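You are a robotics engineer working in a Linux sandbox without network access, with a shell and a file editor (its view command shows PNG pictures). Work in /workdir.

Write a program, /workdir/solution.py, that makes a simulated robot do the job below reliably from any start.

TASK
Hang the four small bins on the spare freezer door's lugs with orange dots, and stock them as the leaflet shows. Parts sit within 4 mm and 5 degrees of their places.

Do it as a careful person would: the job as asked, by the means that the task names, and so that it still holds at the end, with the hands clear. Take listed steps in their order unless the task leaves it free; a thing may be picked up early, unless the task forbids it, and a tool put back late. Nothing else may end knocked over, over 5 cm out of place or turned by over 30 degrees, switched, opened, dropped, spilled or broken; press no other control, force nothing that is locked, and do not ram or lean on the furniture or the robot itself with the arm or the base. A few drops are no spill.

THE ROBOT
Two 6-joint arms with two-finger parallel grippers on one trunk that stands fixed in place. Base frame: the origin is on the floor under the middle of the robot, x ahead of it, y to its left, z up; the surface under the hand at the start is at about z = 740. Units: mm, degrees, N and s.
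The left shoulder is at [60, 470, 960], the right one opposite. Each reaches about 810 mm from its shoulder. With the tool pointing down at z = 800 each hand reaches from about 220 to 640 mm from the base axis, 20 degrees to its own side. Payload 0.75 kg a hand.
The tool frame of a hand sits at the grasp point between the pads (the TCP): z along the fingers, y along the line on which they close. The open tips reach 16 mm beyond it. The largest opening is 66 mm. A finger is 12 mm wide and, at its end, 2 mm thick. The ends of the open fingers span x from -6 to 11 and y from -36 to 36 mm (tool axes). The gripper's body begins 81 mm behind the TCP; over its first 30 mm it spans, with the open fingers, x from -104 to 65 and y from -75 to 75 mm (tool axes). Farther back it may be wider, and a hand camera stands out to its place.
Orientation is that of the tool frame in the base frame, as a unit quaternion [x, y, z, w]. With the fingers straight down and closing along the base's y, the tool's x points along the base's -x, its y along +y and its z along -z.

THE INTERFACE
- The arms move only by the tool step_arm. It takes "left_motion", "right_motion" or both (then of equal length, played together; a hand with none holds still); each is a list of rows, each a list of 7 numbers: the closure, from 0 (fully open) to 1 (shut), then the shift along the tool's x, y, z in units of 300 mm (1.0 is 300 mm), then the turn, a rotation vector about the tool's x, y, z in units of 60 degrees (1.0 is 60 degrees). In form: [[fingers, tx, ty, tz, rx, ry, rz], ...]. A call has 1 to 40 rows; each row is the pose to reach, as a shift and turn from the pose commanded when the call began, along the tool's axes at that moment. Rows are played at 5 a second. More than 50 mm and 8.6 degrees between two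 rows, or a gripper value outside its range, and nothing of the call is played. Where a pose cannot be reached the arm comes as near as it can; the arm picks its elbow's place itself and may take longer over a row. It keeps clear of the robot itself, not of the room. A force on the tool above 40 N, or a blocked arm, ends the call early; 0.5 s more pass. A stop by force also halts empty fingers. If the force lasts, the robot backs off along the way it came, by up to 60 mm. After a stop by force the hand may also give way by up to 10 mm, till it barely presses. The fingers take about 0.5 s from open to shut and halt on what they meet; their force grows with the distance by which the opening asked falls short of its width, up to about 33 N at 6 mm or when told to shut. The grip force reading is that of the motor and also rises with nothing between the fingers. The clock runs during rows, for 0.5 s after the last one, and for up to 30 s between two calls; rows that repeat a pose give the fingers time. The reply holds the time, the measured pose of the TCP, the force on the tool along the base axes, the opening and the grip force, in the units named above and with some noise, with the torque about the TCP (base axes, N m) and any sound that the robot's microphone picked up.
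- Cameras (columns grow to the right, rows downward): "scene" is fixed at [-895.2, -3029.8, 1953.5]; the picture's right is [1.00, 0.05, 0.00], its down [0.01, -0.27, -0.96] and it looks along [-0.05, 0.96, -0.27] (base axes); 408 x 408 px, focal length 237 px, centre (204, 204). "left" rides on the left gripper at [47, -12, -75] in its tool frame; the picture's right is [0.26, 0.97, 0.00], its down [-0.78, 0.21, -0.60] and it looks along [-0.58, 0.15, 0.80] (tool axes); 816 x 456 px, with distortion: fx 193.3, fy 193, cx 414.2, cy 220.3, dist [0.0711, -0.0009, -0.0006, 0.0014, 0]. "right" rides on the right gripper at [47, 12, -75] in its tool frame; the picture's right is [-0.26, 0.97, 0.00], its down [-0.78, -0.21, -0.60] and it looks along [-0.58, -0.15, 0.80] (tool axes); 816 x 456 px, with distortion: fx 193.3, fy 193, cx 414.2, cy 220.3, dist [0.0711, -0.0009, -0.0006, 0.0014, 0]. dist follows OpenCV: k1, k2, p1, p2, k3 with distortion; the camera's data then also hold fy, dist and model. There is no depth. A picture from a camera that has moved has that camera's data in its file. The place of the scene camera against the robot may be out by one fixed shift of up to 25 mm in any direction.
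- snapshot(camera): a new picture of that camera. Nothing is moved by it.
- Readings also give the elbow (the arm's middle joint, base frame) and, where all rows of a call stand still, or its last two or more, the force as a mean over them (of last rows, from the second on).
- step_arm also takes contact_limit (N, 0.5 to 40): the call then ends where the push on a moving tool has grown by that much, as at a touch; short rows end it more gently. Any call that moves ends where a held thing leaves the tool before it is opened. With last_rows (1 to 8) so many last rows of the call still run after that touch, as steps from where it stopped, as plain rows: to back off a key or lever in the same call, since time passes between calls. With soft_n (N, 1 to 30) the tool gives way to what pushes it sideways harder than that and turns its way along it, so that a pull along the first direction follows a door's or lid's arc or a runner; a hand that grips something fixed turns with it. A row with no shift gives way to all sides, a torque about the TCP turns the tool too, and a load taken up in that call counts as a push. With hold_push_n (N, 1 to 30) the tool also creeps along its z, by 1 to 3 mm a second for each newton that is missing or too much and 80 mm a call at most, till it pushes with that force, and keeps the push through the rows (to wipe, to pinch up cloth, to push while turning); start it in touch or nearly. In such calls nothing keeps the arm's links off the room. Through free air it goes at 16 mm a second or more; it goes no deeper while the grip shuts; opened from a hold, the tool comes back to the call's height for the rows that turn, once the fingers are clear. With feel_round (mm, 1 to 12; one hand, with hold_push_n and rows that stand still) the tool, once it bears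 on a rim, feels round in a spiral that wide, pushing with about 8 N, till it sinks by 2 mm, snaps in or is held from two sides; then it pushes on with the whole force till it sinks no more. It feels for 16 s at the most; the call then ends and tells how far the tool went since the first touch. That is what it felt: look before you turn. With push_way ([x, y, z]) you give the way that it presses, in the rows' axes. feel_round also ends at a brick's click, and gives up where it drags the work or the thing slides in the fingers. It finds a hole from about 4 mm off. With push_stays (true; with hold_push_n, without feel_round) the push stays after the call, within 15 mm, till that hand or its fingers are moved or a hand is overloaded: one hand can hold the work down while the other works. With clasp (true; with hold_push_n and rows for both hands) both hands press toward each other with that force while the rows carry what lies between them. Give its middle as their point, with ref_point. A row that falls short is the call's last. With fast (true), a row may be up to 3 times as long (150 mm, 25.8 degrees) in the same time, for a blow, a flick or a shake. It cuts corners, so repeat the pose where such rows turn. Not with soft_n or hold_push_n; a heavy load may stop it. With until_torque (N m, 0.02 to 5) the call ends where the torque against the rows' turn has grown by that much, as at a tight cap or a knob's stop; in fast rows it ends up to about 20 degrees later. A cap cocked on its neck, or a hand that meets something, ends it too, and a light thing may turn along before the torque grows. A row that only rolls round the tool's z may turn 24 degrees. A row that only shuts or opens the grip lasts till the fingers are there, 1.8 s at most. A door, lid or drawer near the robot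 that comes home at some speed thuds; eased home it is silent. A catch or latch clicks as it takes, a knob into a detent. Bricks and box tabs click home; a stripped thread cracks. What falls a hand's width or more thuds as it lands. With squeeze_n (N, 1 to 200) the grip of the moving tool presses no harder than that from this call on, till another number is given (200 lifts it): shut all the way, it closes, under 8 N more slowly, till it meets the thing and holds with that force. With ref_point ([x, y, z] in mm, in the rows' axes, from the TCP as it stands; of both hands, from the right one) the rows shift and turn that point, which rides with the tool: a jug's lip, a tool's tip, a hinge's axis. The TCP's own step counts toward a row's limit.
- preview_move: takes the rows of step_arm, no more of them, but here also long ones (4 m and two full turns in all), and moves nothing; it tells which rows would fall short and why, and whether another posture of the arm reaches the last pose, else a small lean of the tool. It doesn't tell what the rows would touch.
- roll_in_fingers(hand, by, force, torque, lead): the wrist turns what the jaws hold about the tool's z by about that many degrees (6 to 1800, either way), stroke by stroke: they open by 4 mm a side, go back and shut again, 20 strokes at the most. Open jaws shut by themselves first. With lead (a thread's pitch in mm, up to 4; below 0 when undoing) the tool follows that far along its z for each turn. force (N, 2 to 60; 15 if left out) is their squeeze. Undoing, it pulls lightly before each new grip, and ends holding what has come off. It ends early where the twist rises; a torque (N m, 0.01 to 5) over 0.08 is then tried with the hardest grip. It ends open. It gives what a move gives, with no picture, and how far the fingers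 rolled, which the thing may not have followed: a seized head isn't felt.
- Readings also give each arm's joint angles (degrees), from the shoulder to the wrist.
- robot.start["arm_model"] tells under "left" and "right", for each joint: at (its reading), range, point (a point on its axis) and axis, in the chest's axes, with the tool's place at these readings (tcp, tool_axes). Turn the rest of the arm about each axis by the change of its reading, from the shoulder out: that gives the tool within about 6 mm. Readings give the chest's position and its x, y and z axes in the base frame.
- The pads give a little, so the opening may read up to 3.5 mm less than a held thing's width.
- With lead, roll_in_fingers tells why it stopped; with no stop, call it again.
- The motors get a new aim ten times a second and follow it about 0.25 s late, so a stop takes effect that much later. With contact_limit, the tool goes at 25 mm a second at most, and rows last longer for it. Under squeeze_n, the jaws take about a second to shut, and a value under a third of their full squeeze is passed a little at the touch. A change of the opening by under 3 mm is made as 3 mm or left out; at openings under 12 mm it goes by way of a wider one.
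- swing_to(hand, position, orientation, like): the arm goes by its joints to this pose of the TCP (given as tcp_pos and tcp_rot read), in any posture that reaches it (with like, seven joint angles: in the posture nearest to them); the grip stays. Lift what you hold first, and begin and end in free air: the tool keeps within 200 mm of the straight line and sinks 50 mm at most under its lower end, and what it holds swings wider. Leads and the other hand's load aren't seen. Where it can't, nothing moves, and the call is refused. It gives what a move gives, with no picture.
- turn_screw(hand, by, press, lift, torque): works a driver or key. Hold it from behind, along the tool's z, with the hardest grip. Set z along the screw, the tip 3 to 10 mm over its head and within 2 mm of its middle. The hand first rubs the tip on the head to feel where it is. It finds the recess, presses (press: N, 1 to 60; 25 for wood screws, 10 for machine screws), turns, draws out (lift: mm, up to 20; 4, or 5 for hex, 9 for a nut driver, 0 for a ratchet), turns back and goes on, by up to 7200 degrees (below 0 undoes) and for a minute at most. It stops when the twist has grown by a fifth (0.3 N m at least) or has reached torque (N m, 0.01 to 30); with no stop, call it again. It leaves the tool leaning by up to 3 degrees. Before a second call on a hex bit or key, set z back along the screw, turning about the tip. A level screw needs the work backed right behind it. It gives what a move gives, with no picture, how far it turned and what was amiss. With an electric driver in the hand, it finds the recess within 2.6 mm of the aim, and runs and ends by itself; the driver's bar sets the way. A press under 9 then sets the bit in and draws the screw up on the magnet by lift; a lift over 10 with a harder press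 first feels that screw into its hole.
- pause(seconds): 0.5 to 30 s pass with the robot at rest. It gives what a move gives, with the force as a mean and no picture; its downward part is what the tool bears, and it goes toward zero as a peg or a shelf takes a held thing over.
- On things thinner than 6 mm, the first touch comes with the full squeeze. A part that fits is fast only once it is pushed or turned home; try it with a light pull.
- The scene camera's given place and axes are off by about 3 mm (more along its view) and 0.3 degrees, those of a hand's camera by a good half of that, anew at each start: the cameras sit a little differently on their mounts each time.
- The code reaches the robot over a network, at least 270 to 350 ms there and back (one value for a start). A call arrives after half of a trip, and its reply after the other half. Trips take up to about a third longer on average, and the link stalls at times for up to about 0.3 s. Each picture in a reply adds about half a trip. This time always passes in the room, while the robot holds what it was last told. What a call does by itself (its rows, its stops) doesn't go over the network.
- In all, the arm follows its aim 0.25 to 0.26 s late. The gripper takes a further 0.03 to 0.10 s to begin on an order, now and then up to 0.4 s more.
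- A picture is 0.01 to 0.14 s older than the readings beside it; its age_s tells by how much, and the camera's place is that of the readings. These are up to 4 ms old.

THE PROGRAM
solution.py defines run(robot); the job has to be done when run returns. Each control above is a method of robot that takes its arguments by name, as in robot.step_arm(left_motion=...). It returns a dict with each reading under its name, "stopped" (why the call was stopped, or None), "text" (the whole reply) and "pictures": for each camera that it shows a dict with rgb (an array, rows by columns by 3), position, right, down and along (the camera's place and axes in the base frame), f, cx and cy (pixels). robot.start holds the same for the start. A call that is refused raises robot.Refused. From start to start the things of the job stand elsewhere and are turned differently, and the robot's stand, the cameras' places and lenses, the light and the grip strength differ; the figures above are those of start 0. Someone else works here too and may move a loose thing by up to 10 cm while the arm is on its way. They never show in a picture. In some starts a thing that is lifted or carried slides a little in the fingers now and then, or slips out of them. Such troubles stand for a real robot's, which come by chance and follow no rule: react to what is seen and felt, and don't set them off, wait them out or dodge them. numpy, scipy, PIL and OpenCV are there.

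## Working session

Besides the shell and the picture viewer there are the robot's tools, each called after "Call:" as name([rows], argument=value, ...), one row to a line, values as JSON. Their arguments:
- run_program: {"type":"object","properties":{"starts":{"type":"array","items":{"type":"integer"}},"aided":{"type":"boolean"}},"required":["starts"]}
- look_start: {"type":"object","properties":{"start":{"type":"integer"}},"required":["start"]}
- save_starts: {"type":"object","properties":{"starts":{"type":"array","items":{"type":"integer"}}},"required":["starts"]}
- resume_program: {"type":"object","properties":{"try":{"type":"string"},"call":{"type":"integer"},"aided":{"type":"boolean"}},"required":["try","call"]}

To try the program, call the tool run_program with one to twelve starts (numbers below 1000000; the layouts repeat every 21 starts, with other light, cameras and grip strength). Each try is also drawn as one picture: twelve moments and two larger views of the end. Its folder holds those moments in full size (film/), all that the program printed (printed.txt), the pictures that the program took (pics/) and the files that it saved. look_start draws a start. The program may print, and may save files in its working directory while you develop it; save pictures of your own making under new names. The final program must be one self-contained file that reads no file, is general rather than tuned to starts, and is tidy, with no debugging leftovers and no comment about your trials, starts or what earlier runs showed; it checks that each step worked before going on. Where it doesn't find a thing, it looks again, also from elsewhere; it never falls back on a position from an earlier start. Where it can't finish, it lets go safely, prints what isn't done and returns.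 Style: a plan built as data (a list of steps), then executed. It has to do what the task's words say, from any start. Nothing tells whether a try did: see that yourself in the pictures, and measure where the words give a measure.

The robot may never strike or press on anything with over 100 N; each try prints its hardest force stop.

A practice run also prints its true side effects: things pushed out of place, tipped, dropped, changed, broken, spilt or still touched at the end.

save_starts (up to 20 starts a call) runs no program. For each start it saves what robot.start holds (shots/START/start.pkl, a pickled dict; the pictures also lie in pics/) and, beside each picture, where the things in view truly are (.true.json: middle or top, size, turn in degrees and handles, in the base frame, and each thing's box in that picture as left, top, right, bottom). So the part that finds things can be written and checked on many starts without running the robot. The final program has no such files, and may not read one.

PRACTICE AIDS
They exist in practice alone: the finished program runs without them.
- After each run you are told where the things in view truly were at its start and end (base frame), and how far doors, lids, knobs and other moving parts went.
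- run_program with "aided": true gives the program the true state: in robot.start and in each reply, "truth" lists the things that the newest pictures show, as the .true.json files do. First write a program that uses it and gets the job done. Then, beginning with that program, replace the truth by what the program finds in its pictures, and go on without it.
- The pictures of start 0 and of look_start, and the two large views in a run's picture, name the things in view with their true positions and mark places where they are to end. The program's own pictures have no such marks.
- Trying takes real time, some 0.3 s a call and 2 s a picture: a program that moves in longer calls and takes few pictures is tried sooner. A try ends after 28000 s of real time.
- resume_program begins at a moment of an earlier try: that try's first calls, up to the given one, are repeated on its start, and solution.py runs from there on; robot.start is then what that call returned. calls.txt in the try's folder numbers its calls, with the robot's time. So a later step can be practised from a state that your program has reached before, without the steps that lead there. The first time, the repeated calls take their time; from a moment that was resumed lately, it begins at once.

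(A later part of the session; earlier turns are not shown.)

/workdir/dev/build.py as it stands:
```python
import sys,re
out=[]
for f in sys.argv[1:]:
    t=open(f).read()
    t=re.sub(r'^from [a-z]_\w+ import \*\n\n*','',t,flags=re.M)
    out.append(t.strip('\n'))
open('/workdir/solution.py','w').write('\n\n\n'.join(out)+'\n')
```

```bash
cd /workdir; ls src dev runs | head -120; wc -l src/*.py; cat dev/mk.sh; cat src/a_geo.py src/b_solid.py
```

```text
dev:
a_geo_old.py
arm0.py
ba1.py
ba2.py
base.py
build.py
cal8.pkl
cal9.pkl
calv.pkl
cam.py
d9.py
ex1.py
ex2.py
ex3.py
ex4.py
ex5.py
ex6.py
ex7.py
f1.pkl
f1.py
f2.py
fake.py
fing.py
g1.py
g2.py
k1.pkl
k1.py
k2.pkl
k2.py
k3.py
k4.py
k5.py
k6.py
kin.py
leaf.py
leaf2.py
mk.sh
mont.py
p1.py
p4.py
poses1.pkl
rect1.py
rv.py
t1.py
t10.py
t11.py
t12.py
t2.py
t3.py
t4.py
t5.py
t6.py
t7.py
t8.py
t9.py
truepose.py

runs:
002_start1
003_start1
004_start1
005_start1
006_start1
007_start1
008_start1
008_start10
008_start7
009_start0
009_start10
009_start12
009_start15
009_start19
009_start2
009_start3
009_start6
010_start0
011_start0
012_start0
012_start2
012_start3
012_start6
013_start0
014_start0
014_start3
015_start0
016_start0
016_start12
016_start2

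src:
a_geo.py
b_solid.py
c_shape.py
d_view.py
e_cal.py
f_fit.py
g_arm.py
h_grasp.py
i_job.py
  126 src/a_geo.py
  102 src/b_solid.py
  117 src/c_shape.py
  138 src/d_view.py
  126 src/e_cal.py
  108 src/f_fit.py
  213 src/g_arm.py
   76 src/h_grasp.py
  269 src/i_job.py
 1275 total
#!/bin/bash
cd /workdir/src; python3 ../dev/build.py $(ls [a-y]_*.py) $(for f in "$@"; do echo ../dev/$f; done); python3 -c "import ast;ast.parse(open('/workdir/solution.py').read())"
import collections
import functools
import itertools

import cv2
import numpy as np
from scipy.optimize import least_squares
from scipy.spatial import ConvexHull
from scipy.spatial.transform import Rotation

inv = np.linalg.inv
norm = np.linalg.norm


class Trouble(Exception):
    """A step did not work."""


# ---------------------------------------------------------------- geometry

def shift(*xyz):
    """Pose that only moves, by x, y, z."""
    pose = np.eye(4)
    pose[:3, 3] = np.ravel(xyz)
    return pose


def turn(axis, degrees):
    """Pose (or poses) that only turns about the axis 'x', 'y' or 'z'."""
    k = "xyz".index(axis)
    i, j = (k + 1) % 3, (k + 2) % 3
    cos, sin = np.cos(np.radians(degrees)), np.sin(np.radians(degrees))
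    pose = np.zeros(np.shape(degrees) + (4, 4))
    pose[..., k, k] = pose[..., 3, 3] = 1
    pose[..., i, i], pose[..., i, j], pose[..., j, i], pose[..., j, j] = cos, -sin, sin, cos
    return pose


def twist(six):
    """Pose from a shift in mm and a rotation vector in degrees."""
    pose = shift(six[:3])
    pose[:3, :3] = cv2.Rodrigues(np.radians(np.asarray(six[3:6], float)))[0]
    return pose


def untwist(pose):
    return np.r_[pose[:3, 3], Rotation.from_matrix(pose[:3, :3]).as_rotvec(degrees=True)]


def apply(pose, points):
    """Points carried by a pose, or by each of several poses."""
    moved = np.asarray(points, float) @ np.swapaxes(pose[..., :3, :3], -1, -2)
    return moved + (pose[:3, 3] if pose.ndim == 2 else pose[:, None, :3, 3])


def unit(vectors):
    return vectors / np.maximum(norm(vectors, axis=-1, keepdims=True), 1e-9)


def ramp(value, low, high):
    return np.clip((value - low) / (high - low), 0, 1)


def aim(position, heading, pitch, roll=0.0):
    """Tool pose; pitch 0 points down, pitch 90 points level along the heading."""
    return shift(position) @ turn("z", heading) @ turn("y", 180 - pitch) @ turn("z", roll)


def heading_of(pose):
    return np.degrees(np.arctan2(pose[1, 0], pose[0, 0]))


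def tilt_of(pose):
    return np.degrees(np.arccos(np.clip(pose[2, 2], -1, 1)))


def between(a, b, share):
    return a @ twist(untwist(inv(a) @ b) * share)


# -------------------------------------------------------------- kinematics

SHOULDER = {"left": np.array([60.0, 470, 960]), "right": np.array([60.0, -470, 960])}
MIRROR = {"left": -1, "right": 1}
JOINT_AXES = "zyyzyz"
LINKS = [shift(link) for link in
         [(0, 0, 0), (0, 0, 0), (60, 0, 300), (0, 0, 200), (0, 0, 100), (0, 0, 0)]]
WRIST_TO_TCP = 199.5
JOINT_LOW = np.array([-165, -98, 22, -168, 12, -168])
JOINT_HIGH = np.array([165, 66, 170, 168, 120, 168])


def chain(hand, joints):
    """Frames of the six joints and of the tool, for one or several sets of joint angles."""
    pose, frames = shift(SHOULDER[hand]), []
    for axis, link, angle in zip(JOINT_AXES, LINKS, np.transpose(joints)):
        pose = pose @ link @ turn(axis, angle * MIRROR[hand] if axis == "z" else angle)
        frames.append(pose)
    return frames + [pose @ shift(0, 0, WRIST_TO_TCP)]


def forward(hand, joints):
    return chain(hand, joints)[-1]


def inverse(hand, pose):
    """Joint angles for a tool pose, with elbow up and wrist unflipped; None if out of reach."""
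    wrist = pose[:3, 3] - WRIST_TO_TCP * pose[:3, 2] - SHOULDER[hand]
    upper, fore, knee = np.hypot(60, 300), 300.0, np.arctan2(60, 300)
    cosine = (wrist @ wrist - upper ** 2 - fore ** 2) / (2 * upper * fore)
    if abs(cosine) > 1:
        return None
    bend = np.arccos(cosine)
    yaw = np.arctan2(wrist[1], wrist[0])
    lean = (np.arctan2(np.hypot(*wrist[:2]), wrist[2]) - knee
            - np.arctan2(fore * np.sin(bend), upper + fore * np.cos(bend)))
    rest = (turn("z", np.degrees(yaw)) @ turn("y", np.degrees(lean + bend + knee))).T @ pose
    side = MIRROR[hand]
    return np.degrees([side * yaw, lean, bend + knee, side * np.arctan2(rest[1, 2], rest[0, 2]),
                       np.arccos(np.clip(rest[2, 2], -1, 1)),
                       side * np.arctan2(rest[2, 1], -rest[2, 0])])


def joint_room(joints):
    """Degrees left to the nearest joint limit; negative beyond one."""
    return -99.0 if joints is None else min((joints - JOINT_LOW).min(), (JOINT_HIGH - joints).min())
from a_geo import *

# ------------------------------------------------------------------ solids


def spaced(a, b, spacing, ends=False):
    """Points along a line."""
    count = max(1, round(norm(np.subtract(b, a)) / spacing))
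    shares = np.linspace(0, 1, count + 1) if ends else (np.arange(count) + 0.5) / count
    return np.asarray(a) + shares[:, None] * np.subtract(b, a)


class Solid:
    """Convex body round the given corners."""

    def __init__(self, corners):
        self.hull = ConvexHull(np.asarray(corners, float))
        self.corners = self.hull.points[self.hull.vertices]
        self.planes = np.unique(self.hull.equations.round(5), axis=0)

    def moved(self, pose):
        other = object.__new__(Solid)
        other.corners, other.planes = apply(pose, self.corners), self.planes @ inv(pose)
        return other

    def edges(self):
        """Both ends and both face normals of each edge."""
        normals = self.hull.equations[:, :3]
        for face, neighbours in enumerate(self.hull.neighbors):
            for k, other in enumerate(neighbours):
                if other > face and normals[face] @ normals[other] < 0.9999:
                    a, b = self.hull.points[np.delete(self.hull.simplices[face], k)]
                    yield a, b, normals[face], normals[other]

    def skin(self, spacing):
        """Points all over the surface."""
        points = [self.corners] + [spaced(a, b, spacing) for a, b, _, _ in self.edges()]
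        for a, b, c in self.hull.points[self.hull.simplices]:
            count = int(max(norm(b - a), norm(c - a)) / spacing) + 1
            points += [spaced(a + (b - a) * s, a + (c - a) * s, spacing)
                       for s in np.linspace(0, 1, count + 1)[1:]]
        points = np.vstack(points)
        return points[np.unique((points / (0.7 * spacing)).round(), axis=0, return_index=True)[1]]

    def gap(self, points):
        """Distance of the points from the solid (never too large); negative inside."""
        return (points @ self.planes[:, :3].T + self.planes[:, 3]).max(axis=-1)

    def hides(self, eye, points, margin=0.0):
        """Which points lie behind the solid, grown by the margin, as seen from the eye."""
        start = self.planes[:, :3] @ eye + self.planes[:, 3] - margin
        rate = (points - eye) @ self.planes[:, :3].T + 1e-9
        share = -start / rate
        enter = np.where(rate < 0, share, 0).max(axis=-1)
        return np.maximum(enter, 0) < np.where(rate > 0, share, 1).min(axis=-1).clip(max=1)


def block(x, y, z):
    """Box between the given pairs of bounds."""
    return Solid(list(itertools.product(x, y, z)))


def rod(a, b, radius, sides=12):
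    """Prism round the line from a to b."""
    across = np.linalg.svd([np.subtract(b, a)])[2][1:]
    angles = np.arange(sides) * 2 * np.pi / sides
    ring = radius * np.c_[np.cos(angles), np.sin(angles)] @ across
    return Solid(np.vstack([ring + a, ring + b]))


def least_gap(points, solids, far=60.0):
    """Smallest distance between the points and the solids, up to far."""
    points = points.reshape(-1, 3)
    low, high = points.min(axis=0), points.max(axis=0)
    for solid in solids:
        start, end = solid.corners.min(axis=0) - max(far, 0), solid.corners.max(axis=0) + max(far, 0)
        if (start < high).all() and (end > low).all():
            near = points[((points > start) & (points < end)).all(axis=1)]
            if len(near):
                far = min(far, solid.gap(near).min())
    return far


# The hand, in the tool's frame. A finger's y counts outward from the inner face of its tip.
FULL_OPENING = 66.0
FINGER = [Solid([(x, y, z) for xs, ys, z in [((-2, 9), (0, 2.5), 16), ((-16, 18), (4.5, 19), -39),
                                             ((-20, 19), (6.5, 24), -60)] for x in xs for y in ys]),
          Solid([(x, y, z) for xs, z in [((0, 18), -41), ((0, 25), -49), ((-20, 25), -57),
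                                         ((-20, 19), -81)] for x in xs for y in (6.5, 24)])]
PALM = [block((-30, 30), (-75, 75), (-111, -81)), block((30, 66), (-34, 34), (-110, -68)),
        block((-104, -30), (-24, 24), (-145, -88)), block((-38, 38), (-36, 36), (-225, -111))]
FINGER_SKIN = np.vstack([FINGER[0].skin(8), FINGER[1].skin(16)])
PALM_SKIN = np.vstack([part.skin(17) for part in PALM])
FOREARM_SKIN = rod((0, 0, 0), (0, 0, 100), 40, 6).skin(35)


def finger_poses(opening):
    return [shift(0, side * opening / 2, 0) @ np.diag([1.0, side, 1, 1]) for side in (1, -1)]


def hand_skin(opening):
    return np.vstack([apply(pose, FINGER_SKIN) for pose in finger_poses(opening)] + [PALM_SKIN])
```

```bash
cd /workdir; cat src/c_shape.py src/d_view.py
```

```text
from b_solid import *

# ------------------------------------------------------------------ things

BLUE, ORANGE, YELLOW, GREEN, PURPLE, GREY = range(6)


def edge_marks(solid, tint, along=None):
    """Marks on a solid's edges: point, direction, two face normals, outward way and tint."""
    return [np.r_[point, unit(b - a), first, second, first + second, tint]
            for a, b, first, second in solid.edges()
            if along is None or abs(unit(b - a) @ unit(along)) > 0.99
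            for point in spaced(a, b, 4)]


def print_marks(a, b, normal, outward, tint):
    """Marks on the border of a colour printed on a face."""
    return [np.r_[point, unit(np.subtract(b, a)), normal, 0, 0, 0, outward, tint]
            for point in spaced(a, b, 4)]


def patches(xs, ys, zs, normal, tint, sign=1):
    """Spots of known colour: point, normal, tint, and whether they have it (1) or lack it (-1)."""
    return [np.r_[point, normal, tint, sign] for point in itertools.product(xs, ys, zs)]


class Shape:
    """A kind of thing. Its origin is under its middle; x points into the door when in place."""

    def __init__(self, name, size, tint, heart, symmetry, solids, marks, coat):
        self.name, self.size, self.tint, self.symmetry = name, np.array(size, float), tint, symmetry
        self.solids, self.marks, self.coat = solids, np.array(marks), np.array(coat)
        self.heart = heart    # a point that shows the tint from most sides
        self.skin = np.vstack([solid.skin(14) for solid in solids])
        self.middle = shift(0, 0, size[2] / 2)


def bin_shape():
    corner = [(-30.5 - 8.3 * np.sin(a), 79 + 8.3 * np.cos(a), 56.7) for a in np.linspace(0, np.pi / 2, 4)]
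    half = np.array([(-11, 87.3, 56.7)] + corner)
    rim = np.vstack([half, half[::-1] * [1, -1, 1]])
    marks, coat = [], []
    for a, b in zip(rim, rim[1:]):
        marks += edge_marks(rod(a, b, 3.2), BLUE, along=b - a)
        coat += [np.r_[point, 0, 0, 0, BLUE, 1] for point in spaced(a, b, 12) if norm(b - a) > 8]
    walls = [block((-40, 42), (-88, 88), (0, 3)), block((-42, -36), (-90, 90), (0, 60)),
             block((39, 42), (-88, 88), (0, 60))]
    for side in (1, -1):
        ys = (side * 88, side * 96.5)
        marks += edge_marks(block((5, 30), ys, (49, 54)), BLUE)
        marks += edge_marks(block((23, 30), ys, (37, 49)), BLUE, along=np.array([0, 0, 1]))
        coat += patches((9, 17, 26), [side * 92], [52], (0, 0, 0), BLUE)
        coat += patches((-3, 37), [side * 87], [56.7], (0, 0, 0), BLUE, -1)
        walls += [block((-40, 42), (side * 85, side * 88), (0, 60)), block((5, 30), ys, (49, 54))]
    coat += patches((-52, -25), (-60, -20, 20, 60), [56.7], (0, 0, 0), BLUE, -1)
    return Shape("bin", (84, 193, 60), BLUE, (-38.8, 0, 56.7), 360, walls, marks, coat)


def can_shape():
    label = rod((0, 0, 37), (0, 0, 87.3), 26, 40)
    marks, coat = edge_marks(label, ORANGE, along=np.array([0, 0, 1])), []
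    for a, b, first, second in label.edges():
        if abs(a[2] - b[2]) < 1:
            side, cap = sorted((first, second), key=lambda normal: abs(normal[2]))
            marks += print_marks(a, b, side, cap, ORANGE)
            if cap[2] > 0:
                marks += print_marks(*(np.array([a, b]) * [0.965, 0.965, 0] + [0, 0, 97.8]), cap, side, GREY)
    for angle in np.radians(np.arange(0, 360, 30)):
        x, y = np.cos(angle), np.sin(angle)
        coat += patches([26 * x], [26 * y], (46, 74, 82), (x, y, 0), ORANGE)
        coat += patches([18 * x], [18 * y], [98], (0, 0, 1), ORANGE, -1)
    return Shape("can", (52, 52, 98), ORANGE, (0, 0, 62), 0, [rod((0, 0, 0), (0, 0, 98), 26.3, 16)], marks, coat)


def pack_shape(name, size, tint, band=None):
    x, y, z = size[0] / 2, size[1] / 2, size[2]
    body = block((-x, x), (-y, y), (0, z))
    xs, ys = np.linspace(4 - x, x - 4, 3), np.linspace(4 - y, y - 4, 6)
    marks = edge_marks(block((0.35 - x, x - 0.35), (0.35 - y, y - 0.35), (1, z - 0.8)), tint)
    coat = patches(xs, ys, [z], (0, 0, 1), tint)
    for side in (1, -1):
        coat += patches(xs, [side * y], (25, z - 35, z - 8), (0, side, 0), tint)
        if band:
            coat += patches([side * x], ys, (20, band - 8), (side, 0, 0), tint)
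            coat += patches([side * x], ys[[0, -1]], (band + 4, z - 4), (side, 0, 0), GREEN)
            for height, way in ((band, -1), (z - 0.9, 1)):
                marks += print_marks((side * x, -y, height), (side * x, y, height), (side, 0, 0),
                                     (-0.01 * side, 0, way), GREEN)
        else:
            coat += patches([side * x], ys, [z - 5], (side, 0, 0), tint)
    return Shape(name, size, tint, (0, 0, 50), 180, [body], marks, coat)


BIN, CAN = bin_shape(), can_shape()
CARTON = pack_shape("carton", (42, 76, 92), YELLOW, band=64.3)
BOX = pack_shape("box", (46, 158, 98), PURPLE)

# The door, in its own frame (see DOT_SITES).
LUG_HEIGHTS = 95.0 + 45.0 * np.arange(8)
DOOR = ([block((44, 90), (-240, 240), (0, 482)), block((14, 44), (-224, 224), (458, 482)),
         block((30, 44), (-224, 224), (0, 50))]
        + [block((0, 44), ys, (0, 482)) for ys in ((-224, -206), (-9, 9), (206, 224))]
        + [block((-56, 174), ys, (0, 24)) for ys in ((-216, -170), (170, 216))]
        + [block((10, 23), ys, (z - 5, z + 5)) for z in LUG_HEIGHTS
           for ys in ((-206, -197.5), (-17.5, 17.5), (197.5, 206))])


class Thing:
    """One bin, can, carton or box, and where it was last seen."""

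    def __init__(self, shape, pose):
        self.shape, self.pose = shape, pose
        self.place = None    # its pose on the door, once it is there

    @property
    def solids(self):
        return [solid.moved(self.pose) for solid in self.shape.solids]
from c_shape import *

# ---------------------------------------------------------------- pictures

CLEAR_ROWS = 420    # the hand's body hides the rows below


def eye_pose(picture):
    left, _, right = np.linalg.svd(np.c_[picture["right"], picture["down"], picture["along"]])
    pose = shift(picture["position"])
    pose[:3, :3] = left @ right
    return pose


def sample(image, pixels):
    """Values of an image between its pixels."""
    grid = pixels.reshape(-1, 2).astype(np.float32)
    grid = np.pad(grid, ((0, -len(grid) % 512 or 512), (0, 0))).reshape(-1, 512, 2)
    values = cv2.remap(image, grid, None, cv2.INTER_LINEAR, borderMode=cv2.BORDER_REPLICATE)
    values = values.reshape((-1,) + image.shape[2:])[:pixels.size // 2]
    return values.reshape(pixels.shape[:-1] + image.shape[2:])


class View:
    """A picture of a hand camera, placed by the calibration of its arm."""

    def __init__(self, picture, calibration, opening):
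        self.rgb, self.calibration, self.opening = picture["rgb"], calibration, opening
        self.focus = np.array([picture["f"], picture["fy"]])
        self.centre = np.array([picture["cx"], picture["cy"]]) - 0.5
        self.distortion = np.asarray(picture["dist"], float)
        self.joints = inverse(calibration.hand, eye_pose(picture) @ inv(calibration.mount))
        self.dots, self.whites = self.find_dots()

    @property
    def tool(self):
        return self.calibration.tool(self.joints)

    @property
    def pose(self):
        return self.calibration.camera(self.joints)

    def pixels(self, local):
        """Pixels of points in the camera's frame; far outside for points it cannot see."""
        depth = np.maximum(local[..., 2], 1e-3)
        x, y = local[..., 0] / depth, local[..., 1] / depth
        k1, k2, p1, p2, _ = self.distortion
        r = np.minimum(x * x + y * y, 12)
        gain = 1 + r * (k1 + k2 * r)
        bent = np.stack([x * gain + 2 * p1 * x * y + p2 * (r + 2 * x * x),
                         y * gain + 2 * p2 * x * y + p1 * (r + 2 * y * y)], axis=-1)
        return np.clip(bent, -20, 20) * self.focus + self.centre

    def project(self, points):
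        return self.pixels(apply(inv(self.pose), points))

    def rays(self, pixels):
        """Directions of pixels in the camera's frame."""
        bent = (pixels - self.centre) / self.focus
        straight = bent
        for _ in range(12):
            seen = (self.pixels(np.c_[straight, np.ones(len(bent))]) - self.centre) / self.focus
            straight = straight + 0.6 * (bent - seen)
        return unit(np.c_[straight, np.ones(len(bent))])

    def clear(self):
        """Image that is 1 where neither the fingers nor the hand's body are in the way."""
        height, width = self.rgb.shape[:2]
        grid = np.stack(np.meshgrid(np.arange(1.5, width, 4), np.arange(1.5, height, 4)), axis=-1)
        eye = self.calibration.eye
        far = apply(eye, 300 * self.rays(grid.reshape(-1, 2)))
        hidden = np.any([part.moved(pose).hides(eye[:3, 3], far, 1.2)
                         for pose in finger_poses(self.opening) for part in FINGER], axis=0)
        clear = cv2.resize(1 - hidden.reshape(grid.shape[:2]).astype(np.float32), (width, height))
        clear[:2] = clear[CLEAR_ROWS:] = clear[:, :2] = clear[:, -2:] = 0
        return clear

    def image(self):
        """The picture with the door's white as 1."""
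        return cv2.GaussianBlur((self.rgb / self.calibration.white).astype(np.float32), (0, 0), 0.7)

    def tints(self):
        """How well each pixel has each tint, from 0 to 1. Glare may hide blue or yellow."""
        light = self.image.max(axis=-1) + 0.06
        red, green, blue = np.moveaxis(self.image, -1, 0) / light
        glare = np.moveaxis(ramp(cv2.GaussianBlur(self.rgb.astype(np.float32), (0, 0), 0.7), 240, 250), -1, 0)
        tints = {
            BLUE: np.maximum(ramp(np.minimum(green, blue) - red, 0.06, 0.13) * ramp(light, 0.2, 0.35)
                             * ramp(blue - green, -0.06, 0), 0.5 * glare[1] * glare[2]),
            ORANGE: ramp(red - green, 0.2, 0.3) * ramp(green - blue, 0.1, 0.2),
            YELLOW: np.maximum(ramp(2 * green - red - blue, 0.22, 0.4) * ramp(green - red, 0.12, 0.05),
                               0.5 * glare[0] * glare[1]),
            GREEN: ramp(green - red, 0, 0.12) * ramp(green - blue, 0.1, 0.2),
            PURPLE: ramp(np.minimum(red, blue) - green, 0.1, 0.22),
            GREY: ramp(abs(red - green) + abs(green - blue), 0.35, 0.2)}
        return [tints[tint].astype(np.float32) for tint in sorted(tints)]

    def tint(self, tints, pixels):
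        """How well the pixels have their tints, one tint for each along the first axis."""
        values = np.zeros(pixels.shape[:-1])
        for tint in np.unique(tints):
            values[tints == tint] = sample(self.tints[int(tint)], pixels[tints == tint])
        return values

    def shows(self, points, solids=()):
        """Which points are in the picture, clear of the hand and in front of the solids."""
        seen, eye = sample(self.clear, self.project(points)) > 0.7, self.pose[:3, 3]
        for solid in solids:
            seen[seen] = ~solid.hides(eye, points[seen], 0.5)
        return seen

    def find_dots(self):
        """Middles of the orange spots that lie on a pale ground, and the colours of that ground."""
        image = cv2.GaussianBlur(self.rgb[:CLEAR_ROWS].astype(np.float32), (0, 0), 0.6) + 1
        red, green, blue = np.moveaxis(image, -1, 0)
        orange = (red > 1.3 * green) & (red > 1.4 * blue) & (red > 30) & (green > 0.8 * blue)
        _, labels, boxes, _ = cv2.connectedComponentsWithStats(orange.astype(np.uint8))
        dots, whites = [], []
        for label, (x, y, wide, high, area) in enumerate(boxes):
            if not (max(3, 0.35 * wide * high) < area < 1500 and 4 < x < image.shape[1] - wide - 4
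                    and 4 < y < CLEAR_ROWS - high - 4):
                continue
            window = np.s_[y - 4:y + high + 4, x - 4:x + wide + 4]
            spot = (labels[window] == label).astype(np.uint8)
            near, around = (cv2.dilate(spot, np.ones((size, size))) > 0 for size in (5, 7))
            ground = image[window][around & ~near]
            white = np.median(ground, axis=0)
            if white[2] < 0.7 * white[0] or (ground.max(axis=1) < 0.35 * white.max()).mean() > 0.02:
                continue
            strength = (image[window] / white) @ [1, -0.5, -0.5]
            weights = ramp(strength / np.percentile(strength[spot > 0], 75), 0.15, 0.85) * near
            if weights.sum() > 1:
                dots.append([np.average(axis, weights=weights) for axis in np.mgrid[window][::-1]])
                whites.append(white)
        return np.reshape(dots, (-1, 2)), np.reshape(whites, (-1, 3))
```

```bash
cd /workdir; cat src/e_cal.py src/f_fit.py
```

```text
from d_view import *

# ------------------------------------------------------------- calibration

# The door's frame: origin on the table under the middle rib's front, x into the door.
DOT_SIDES = np.array([(209.5, 4.7), (-4.7, -209.5)])    # left column, right column
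DOT_SITES = np.array([[[(0, y, z) for y in sides] for z in LUG_HEIGHTS] for sides in DOT_SIDES])
TABLE = 740.0


class Calibration:
    """How an arm differs from its readings: joint zeros, shoulder pose and camera mount."""

    SPREAD = np.array([1.5, 0.4, 0.4, 4, 4, 4, 20, 20, 8, 0.3, 0.3, 2, 1.5, 1.5, 1.5, 0.2, 0.2, 0.2])

    def __init__(self, hand, mount):
        self.hand, self.mount = hand, mount
        self.white = np.ones(3)
        self.expected = np.zeros(18)
        self.adopt(self.expected)

    def adopt(self, values):
        self.values, self.zeros = values, values[:6]
        self.base = shift(SHOULDER[self.hand]) @ twist(values[6:12]) @ shift(-SHOULDER[self.hand])
        self.eye = self.mount @ twist(values[12:])

    def frames(self, joints):
        return [self.base @ frame for frame in chain(self.hand, joints + self.zeros)]

    def tool(self, joints):
        return self.base @ forward(self.hand, joints + self.zeros)

    def camera(self, joints):
        return self.tool(joints) @ self.eye

    def joints(self, tool):
        """The readings at which the tool truly has this pose; None if out of reach."""
        angles = inverse(self.hand, inv(self.base) @ tool)
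        return None if angles is None else angles - self.zeros

    def guesses(self, views, count=6):
        """Likely sets of values, each with the door's pose and the dots' levels that go with it."""
        joints = np.array([view.joints for view in views for _ in view.dots])
        if len(joints) < 12:
            return []
        rays = np.vstack([view.rays(view.dots) for view in views])
        read = forward(self.hand, joints)
        places, found = np.arange(-60.0, 300, 6), []
        for wrist in itertools.product(np.linspace(-7.5, 7.5, 7), repeat=3):
            tools = forward(self.hand, joints + np.r_[0, 0, 0, wrist])
            offset = (read - tools)[:, :3, 3].mean(axis=0)
            eyes = tools @ self.mount
            starts, ways = eyes[:, :3, 3] + offset, np.einsum("nij,nj->ni", eyes[:, :3, :3], rays)
            for x in np.arange(570.0, 700, 28):
                hits = starts + ways * ((x - starts[:, 0]) / np.maximum(ways[:, 0], 0.05))[:, None]
                level = np.exp(-((hits[:, 2, None] - TABLE - LUG_HEIGHTS) / 14) ** 2)
                across = hits[:, 1] - places[:, None, None, None] - DOT_SIDES[..., None]
                votes = (np.exp(-(across / 14) ** 2) @ level).clip(max=len(views) / 2).swapaxes(2, 3)
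                scores = np.sort(votes.sum(axis=3), axis=2)[..., -2:].sum(axis=(1, 2))
                best = scores.argmax()
                found.append((scores[best], np.r_[0, 0, 0, wrist, offset, np.zeros(9)],
                              shift(x, places[best], TABLE), best_levels(votes[best])))
        return [guess[1:] for guess in sorted(found, key=lambda guess: -guess[0])[:count]]

    def refine(self, views, dots, tolerances):
        """Fit the values so that the dots (in the room) fall on their spots; return the matches."""
        pairs = []
        for tolerance in tolerances:
            pairs = [(view, dot, spot) for view in views for dot, spot in match(view, dots, tolerance)]
            if len(pairs) < 10:
                return []
            joints = np.array([view.joints for view, _, _ in pairs])
            points = dots[[dot for _, dot, _ in pairs]]
            spots = np.array([view.dots[spot] for view, _, spot in pairs])

            def misses(values):
                self.adopt(values)
                eyes = self.camera(joints)
                local = np.einsum("nji,nj->ni", eyes[:, :3, :3], points - eyes[:, :3, 3])
                miss = (views[0].pixels(local) - spots).ravel() / (0.1 + tolerance / 20)
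                return np.r_[miss / (1 + (miss / 2) ** 2) ** 0.25,
                             (values - self.expected) / self.SPREAD]

            self.adopt(least_squares(misses, self.values, x_scale=self.SPREAD, max_nfev=12).x)
        self.white = np.median([view.whites[spot] for view, _, spot in pairs], axis=0)
        return pairs

    def settle(self, views, door=None):
        """Calibrate on views of the door; return its pose and the two dotted levels a column."""
        results = []
        for values, seen, levels in self.guesses(views):
            pose = seen if door is None else door
            values[6:9] += pose[:3, 3] - seen[:3, 3]
            self.expected = np.r_[np.zeros(6), values[6:]]
            self.adopt(values)
            for tolerances in (18, 12, 7, 4), (7, 4, 2, 1):
                pairs = self.refine(views, dots_of(pose, levels), tolerances)
                sites = apply(pose, DOT_SITES.reshape(-1, 3))
                hits = [site for view in views for site, _ in match(view, sites, tolerances[-1])]
                levels = best_levels(np.bincount(hits, minlength=len(sites)).reshape(2, -1, 2))
            if len({dot for _, dot, _ in pairs}) >= 7:
                results.append((len(pairs), self.values, self.expected, self.white, pose, levels))
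        if not results or max(result[0] for result in results) < 30:
            self.adopt(np.zeros(18))
            raise Trouble(f"the {self.hand} camera does not find the door's orange dots")
        _, values, self.expected, self.white, pose, levels = max(results, key=lambda result: result[0])
        self.adopt(values)
        return pose, levels


def best_levels(votes):
    """The two levels of each column whose dots, on both sides, have the most votes."""
    return np.sort(np.argsort(np.sqrt(votes).sum(axis=2), axis=1)[:, -2:], axis=1)


def dots_of(door, levels):
    return apply(door, np.vstack([sites[rows] for sites, rows in zip(DOT_SITES, levels)]).reshape(-1, 3))


def match(view, dots, tolerance):
    """Index pairs of dots and the spots of a picture that lie within the tolerance of them."""
    if not len(view.dots):
        return []
    apart = norm(view.project(dots)[:, None] - view.dots, axis=2)
    return [(dot, spot) for dot, spot in enumerate(apart.argmin(axis=1))
            if apart[dot, spot] < tolerance and apart[:, spot].argmin() == dot]
from e_cal import *

# ---------------------------------------------------------------- finding


def edges_near(shape, pose, pivot, view, solids, spread):
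    """Compare a shape's outline with a picture.

    For each mark in view: how its pixel moves across the edge with the pose, how sure its place is,
    the offsets of the picture's edges near it, how likely each is the mark's, and the mark's weight.
    """
    marks = shape.marks
    sight = unit(apply(inv(pose), view.pose[:3, 3]) - marks[:, :3])
    first, second = (sight * marks[:, 6:9]).sum(axis=1), (sight * marks[:, 9:12]).sum(axis=1)
    printed = ~marks[:, 9:12].any(axis=1)
    crease = (np.minimum(first, second) > 0.15) & ((marks[:, 6:9] * marks[:, 9:12]).sum(axis=1) < 0.5)
    shown = np.where(printed, first > 0.25, crease | ((first > 0) != (second > 0)))
    shown[shown] = view.shows(apply(pose, marks[shown, :3]), solids)
    marks, crease = marks[shown], crease[shown]

    points = apply(pose, marks[:, :3])
    pixels, ahead, outside = view.project(np.array(
        [points] + [apply(pose, marks[:, :3] + 0.5 * marks[:, way]) for way in (np.s_[3:6], np.s_[12:15])]))
    normals = unit(ahead - pixels) @ [[0, 1], [-1, 0]]
    normals *= np.sign((normals * (outside - pixels)).sum(axis=1, keepdims=True))
    nudges = np.array([pivot @ twist(0.1 * step) @ inv(pivot) for step in np.eye(6)])
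    rates = 10 * ((view.project(apply(nudges, points)) - pixels) * normals).sum(axis=2).T
    blur = np.hypot(norm(rates * spread, axis=1), 0.6).clip(max=16)

    reach = int(2.5 * blur.max(initial=0)) + 4
    steps = np.arange(-reach, reach + 1.0)
    line = pixels[:, None] + steps[:, None] * normals[:, None]
    colours, tint = sample(view.image, line), view.tint(marks[:, 15], line)
    change = norm(colours[:, 2:] - colours[:, :-2], axis=2)
    before, peak, after = change[:, :-2], change[:, 1:-1], change[:, 2:]
    offsets = steps[2:-2] + 0.5 * (after - before) / np.maximum(2 * peak - before - after, 1e-6)
    inner, outer = np.maximum(tint[:, :-4], tint[:, 1:-3]), tint[:, 4:]
    clear = sample(view.clear, line) > 0.7
    likely = (ramp(peak / (colours[:, 2:-2].max(axis=2) + 0.1), 0.025, 0.2) * np.sqrt(inner)
              * np.where(crease[:, None], outer, 1 - np.where(marks[:, 15:] == GREY, 0, 0.75) * outer)
              * (peak > before) * (peak >= after) * clear[:, :-4] * clear[:, 4:])
    weights = (4 * norm(ahead - pixels, axis=1)).clip(max=1) * np.where(crease, 0.5, 1)
    return rates, blur, offsets.clip(-reach, reach), likely, weights


class Fit:
    """The pose at which a shape lies best on the edges in some pictures.

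    The spread tells how far the first guess may be off, as shifts and turns in the pivot's frame.
    """

    def __init__(self, shape, guess, views, spread, solids=(), pivot=None):
        start = guess @ shape.middle if pivot is None else pivot
        spread, state, local = np.array(spread, float), np.zeros(6), inv(start) @ guess
        for scale in 1, 0.8, 0.6, 0.4, 0.25, 0.15, 0.08, 0.04, 0, 0:
            pivot = start @ twist(state)
            firmness, pull = np.diag(spread ** -2), -state / spread ** 2
            agreed = self.seen = 0.0
            for view in views:
                rates, blur, offsets, likely, weights = edges_near(
                    shape, pivot @ local, pivot, view, solids, scale * spread)
                shares = likely * np.exp(-0.5 * (offsets / blur[:, None]) ** 2)
                total = shares.sum(axis=1)
                trust = 0.3 * weights / (total + 0.15) / blur ** 2
                firmness = firmness + rates.T @ (rates * (trust * total)[:, None])
                pull = pull + rates.T @ (trust * (shares * offsets).sum(axis=1))
                agreed += weights @ (likely * (abs(offsets) < 1.2)).sum(axis=1).clip(max=0.3) / 0.3
                self.seen += weights.sum()
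            state = state + np.linalg.solve(firmness, pull)
        self.pose = start @ twist(state) @ local
        self.doubt = np.sqrt(np.diag(inv(firmness)))
        self.edges = agreed / (self.seen + 3)
        self.colour = support(shape, self.pose[None], views, solids)[0]


def support(shape, poses, views, solids=()):
    """For each pose, how well the pictures show the shape's colours there, up to 1."""
    coat = shape.coat
    points = apply(poses, coat[:, :3]).swapaxes(0, 1)
    normals = (coat[:, 3:6] @ poses[:, :3, :3].swapaxes(1, 2)).swapaxes(0, 1)
    sums, counts = np.zeros((2,) + points.shape[:2])
    for view in views:
        facing = (normals * unit(view.pose[:3, 3] - points)).sum(axis=2)
        shown = view.shows(points, solids) * np.where(normals.any(axis=2), ramp(facing, 0.1, 0.5), 1)
        sums += shown * view.tint(coat[:, 6], view.project(points))
        counts += shown
    has, lacks = coat[:, 7] > 0, coat[:, 7] < 0
    return (sums[has].sum(axis=0) / (counts[has].sum(axis=0) + 2)
            - sums[lacks].sum(axis=0) / (counts[lacks].sum(axis=0) + 2))


def guesses(shape, views, xs, ys, count):
    """Poses between the bounds at which the shape, standing on the table, may be."""
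    hearts = np.array(list(itertools.product(np.arange(*xs, 4), np.arange(*ys, 4), [TABLE + 3 + shape.heart[2]])))
    shown = np.array([view.shows(hearts) for view in views])
    tinted = np.array([sample(view.tints[shape.tint], view.project(hearts)) for view in views])
    votes = (tinted * shown).sum(axis=0) / (shown.sum(axis=0) + 0.5)
    turns = turn("z", np.arange(0, shape.symmetry or 1, 6 if shape is BIN else 15)) @ shift(-np.array(shape.heart))
    hearts = hearts[np.argsort(-votes)[:min(40000 // len(turns), (votes > 0.15).sum())]]
    if not len(hearts):
        return []
    poses = (np.array([shift(heart) for heart in hearts])[:, None] @ turns).reshape(-1, 4, 4)
    values = np.concatenate([support(shape, part, views) for part in np.array_split(poses, len(poses) // 2000 + 1)])
    found = []
    while len(found) < count and values.max() > 0.2:
        found.append(poses[values.argmax()])
        values[norm(poses[:, :3, 3] - found[-1][:3, 3], axis=1) < 25] = 0
    return found
```

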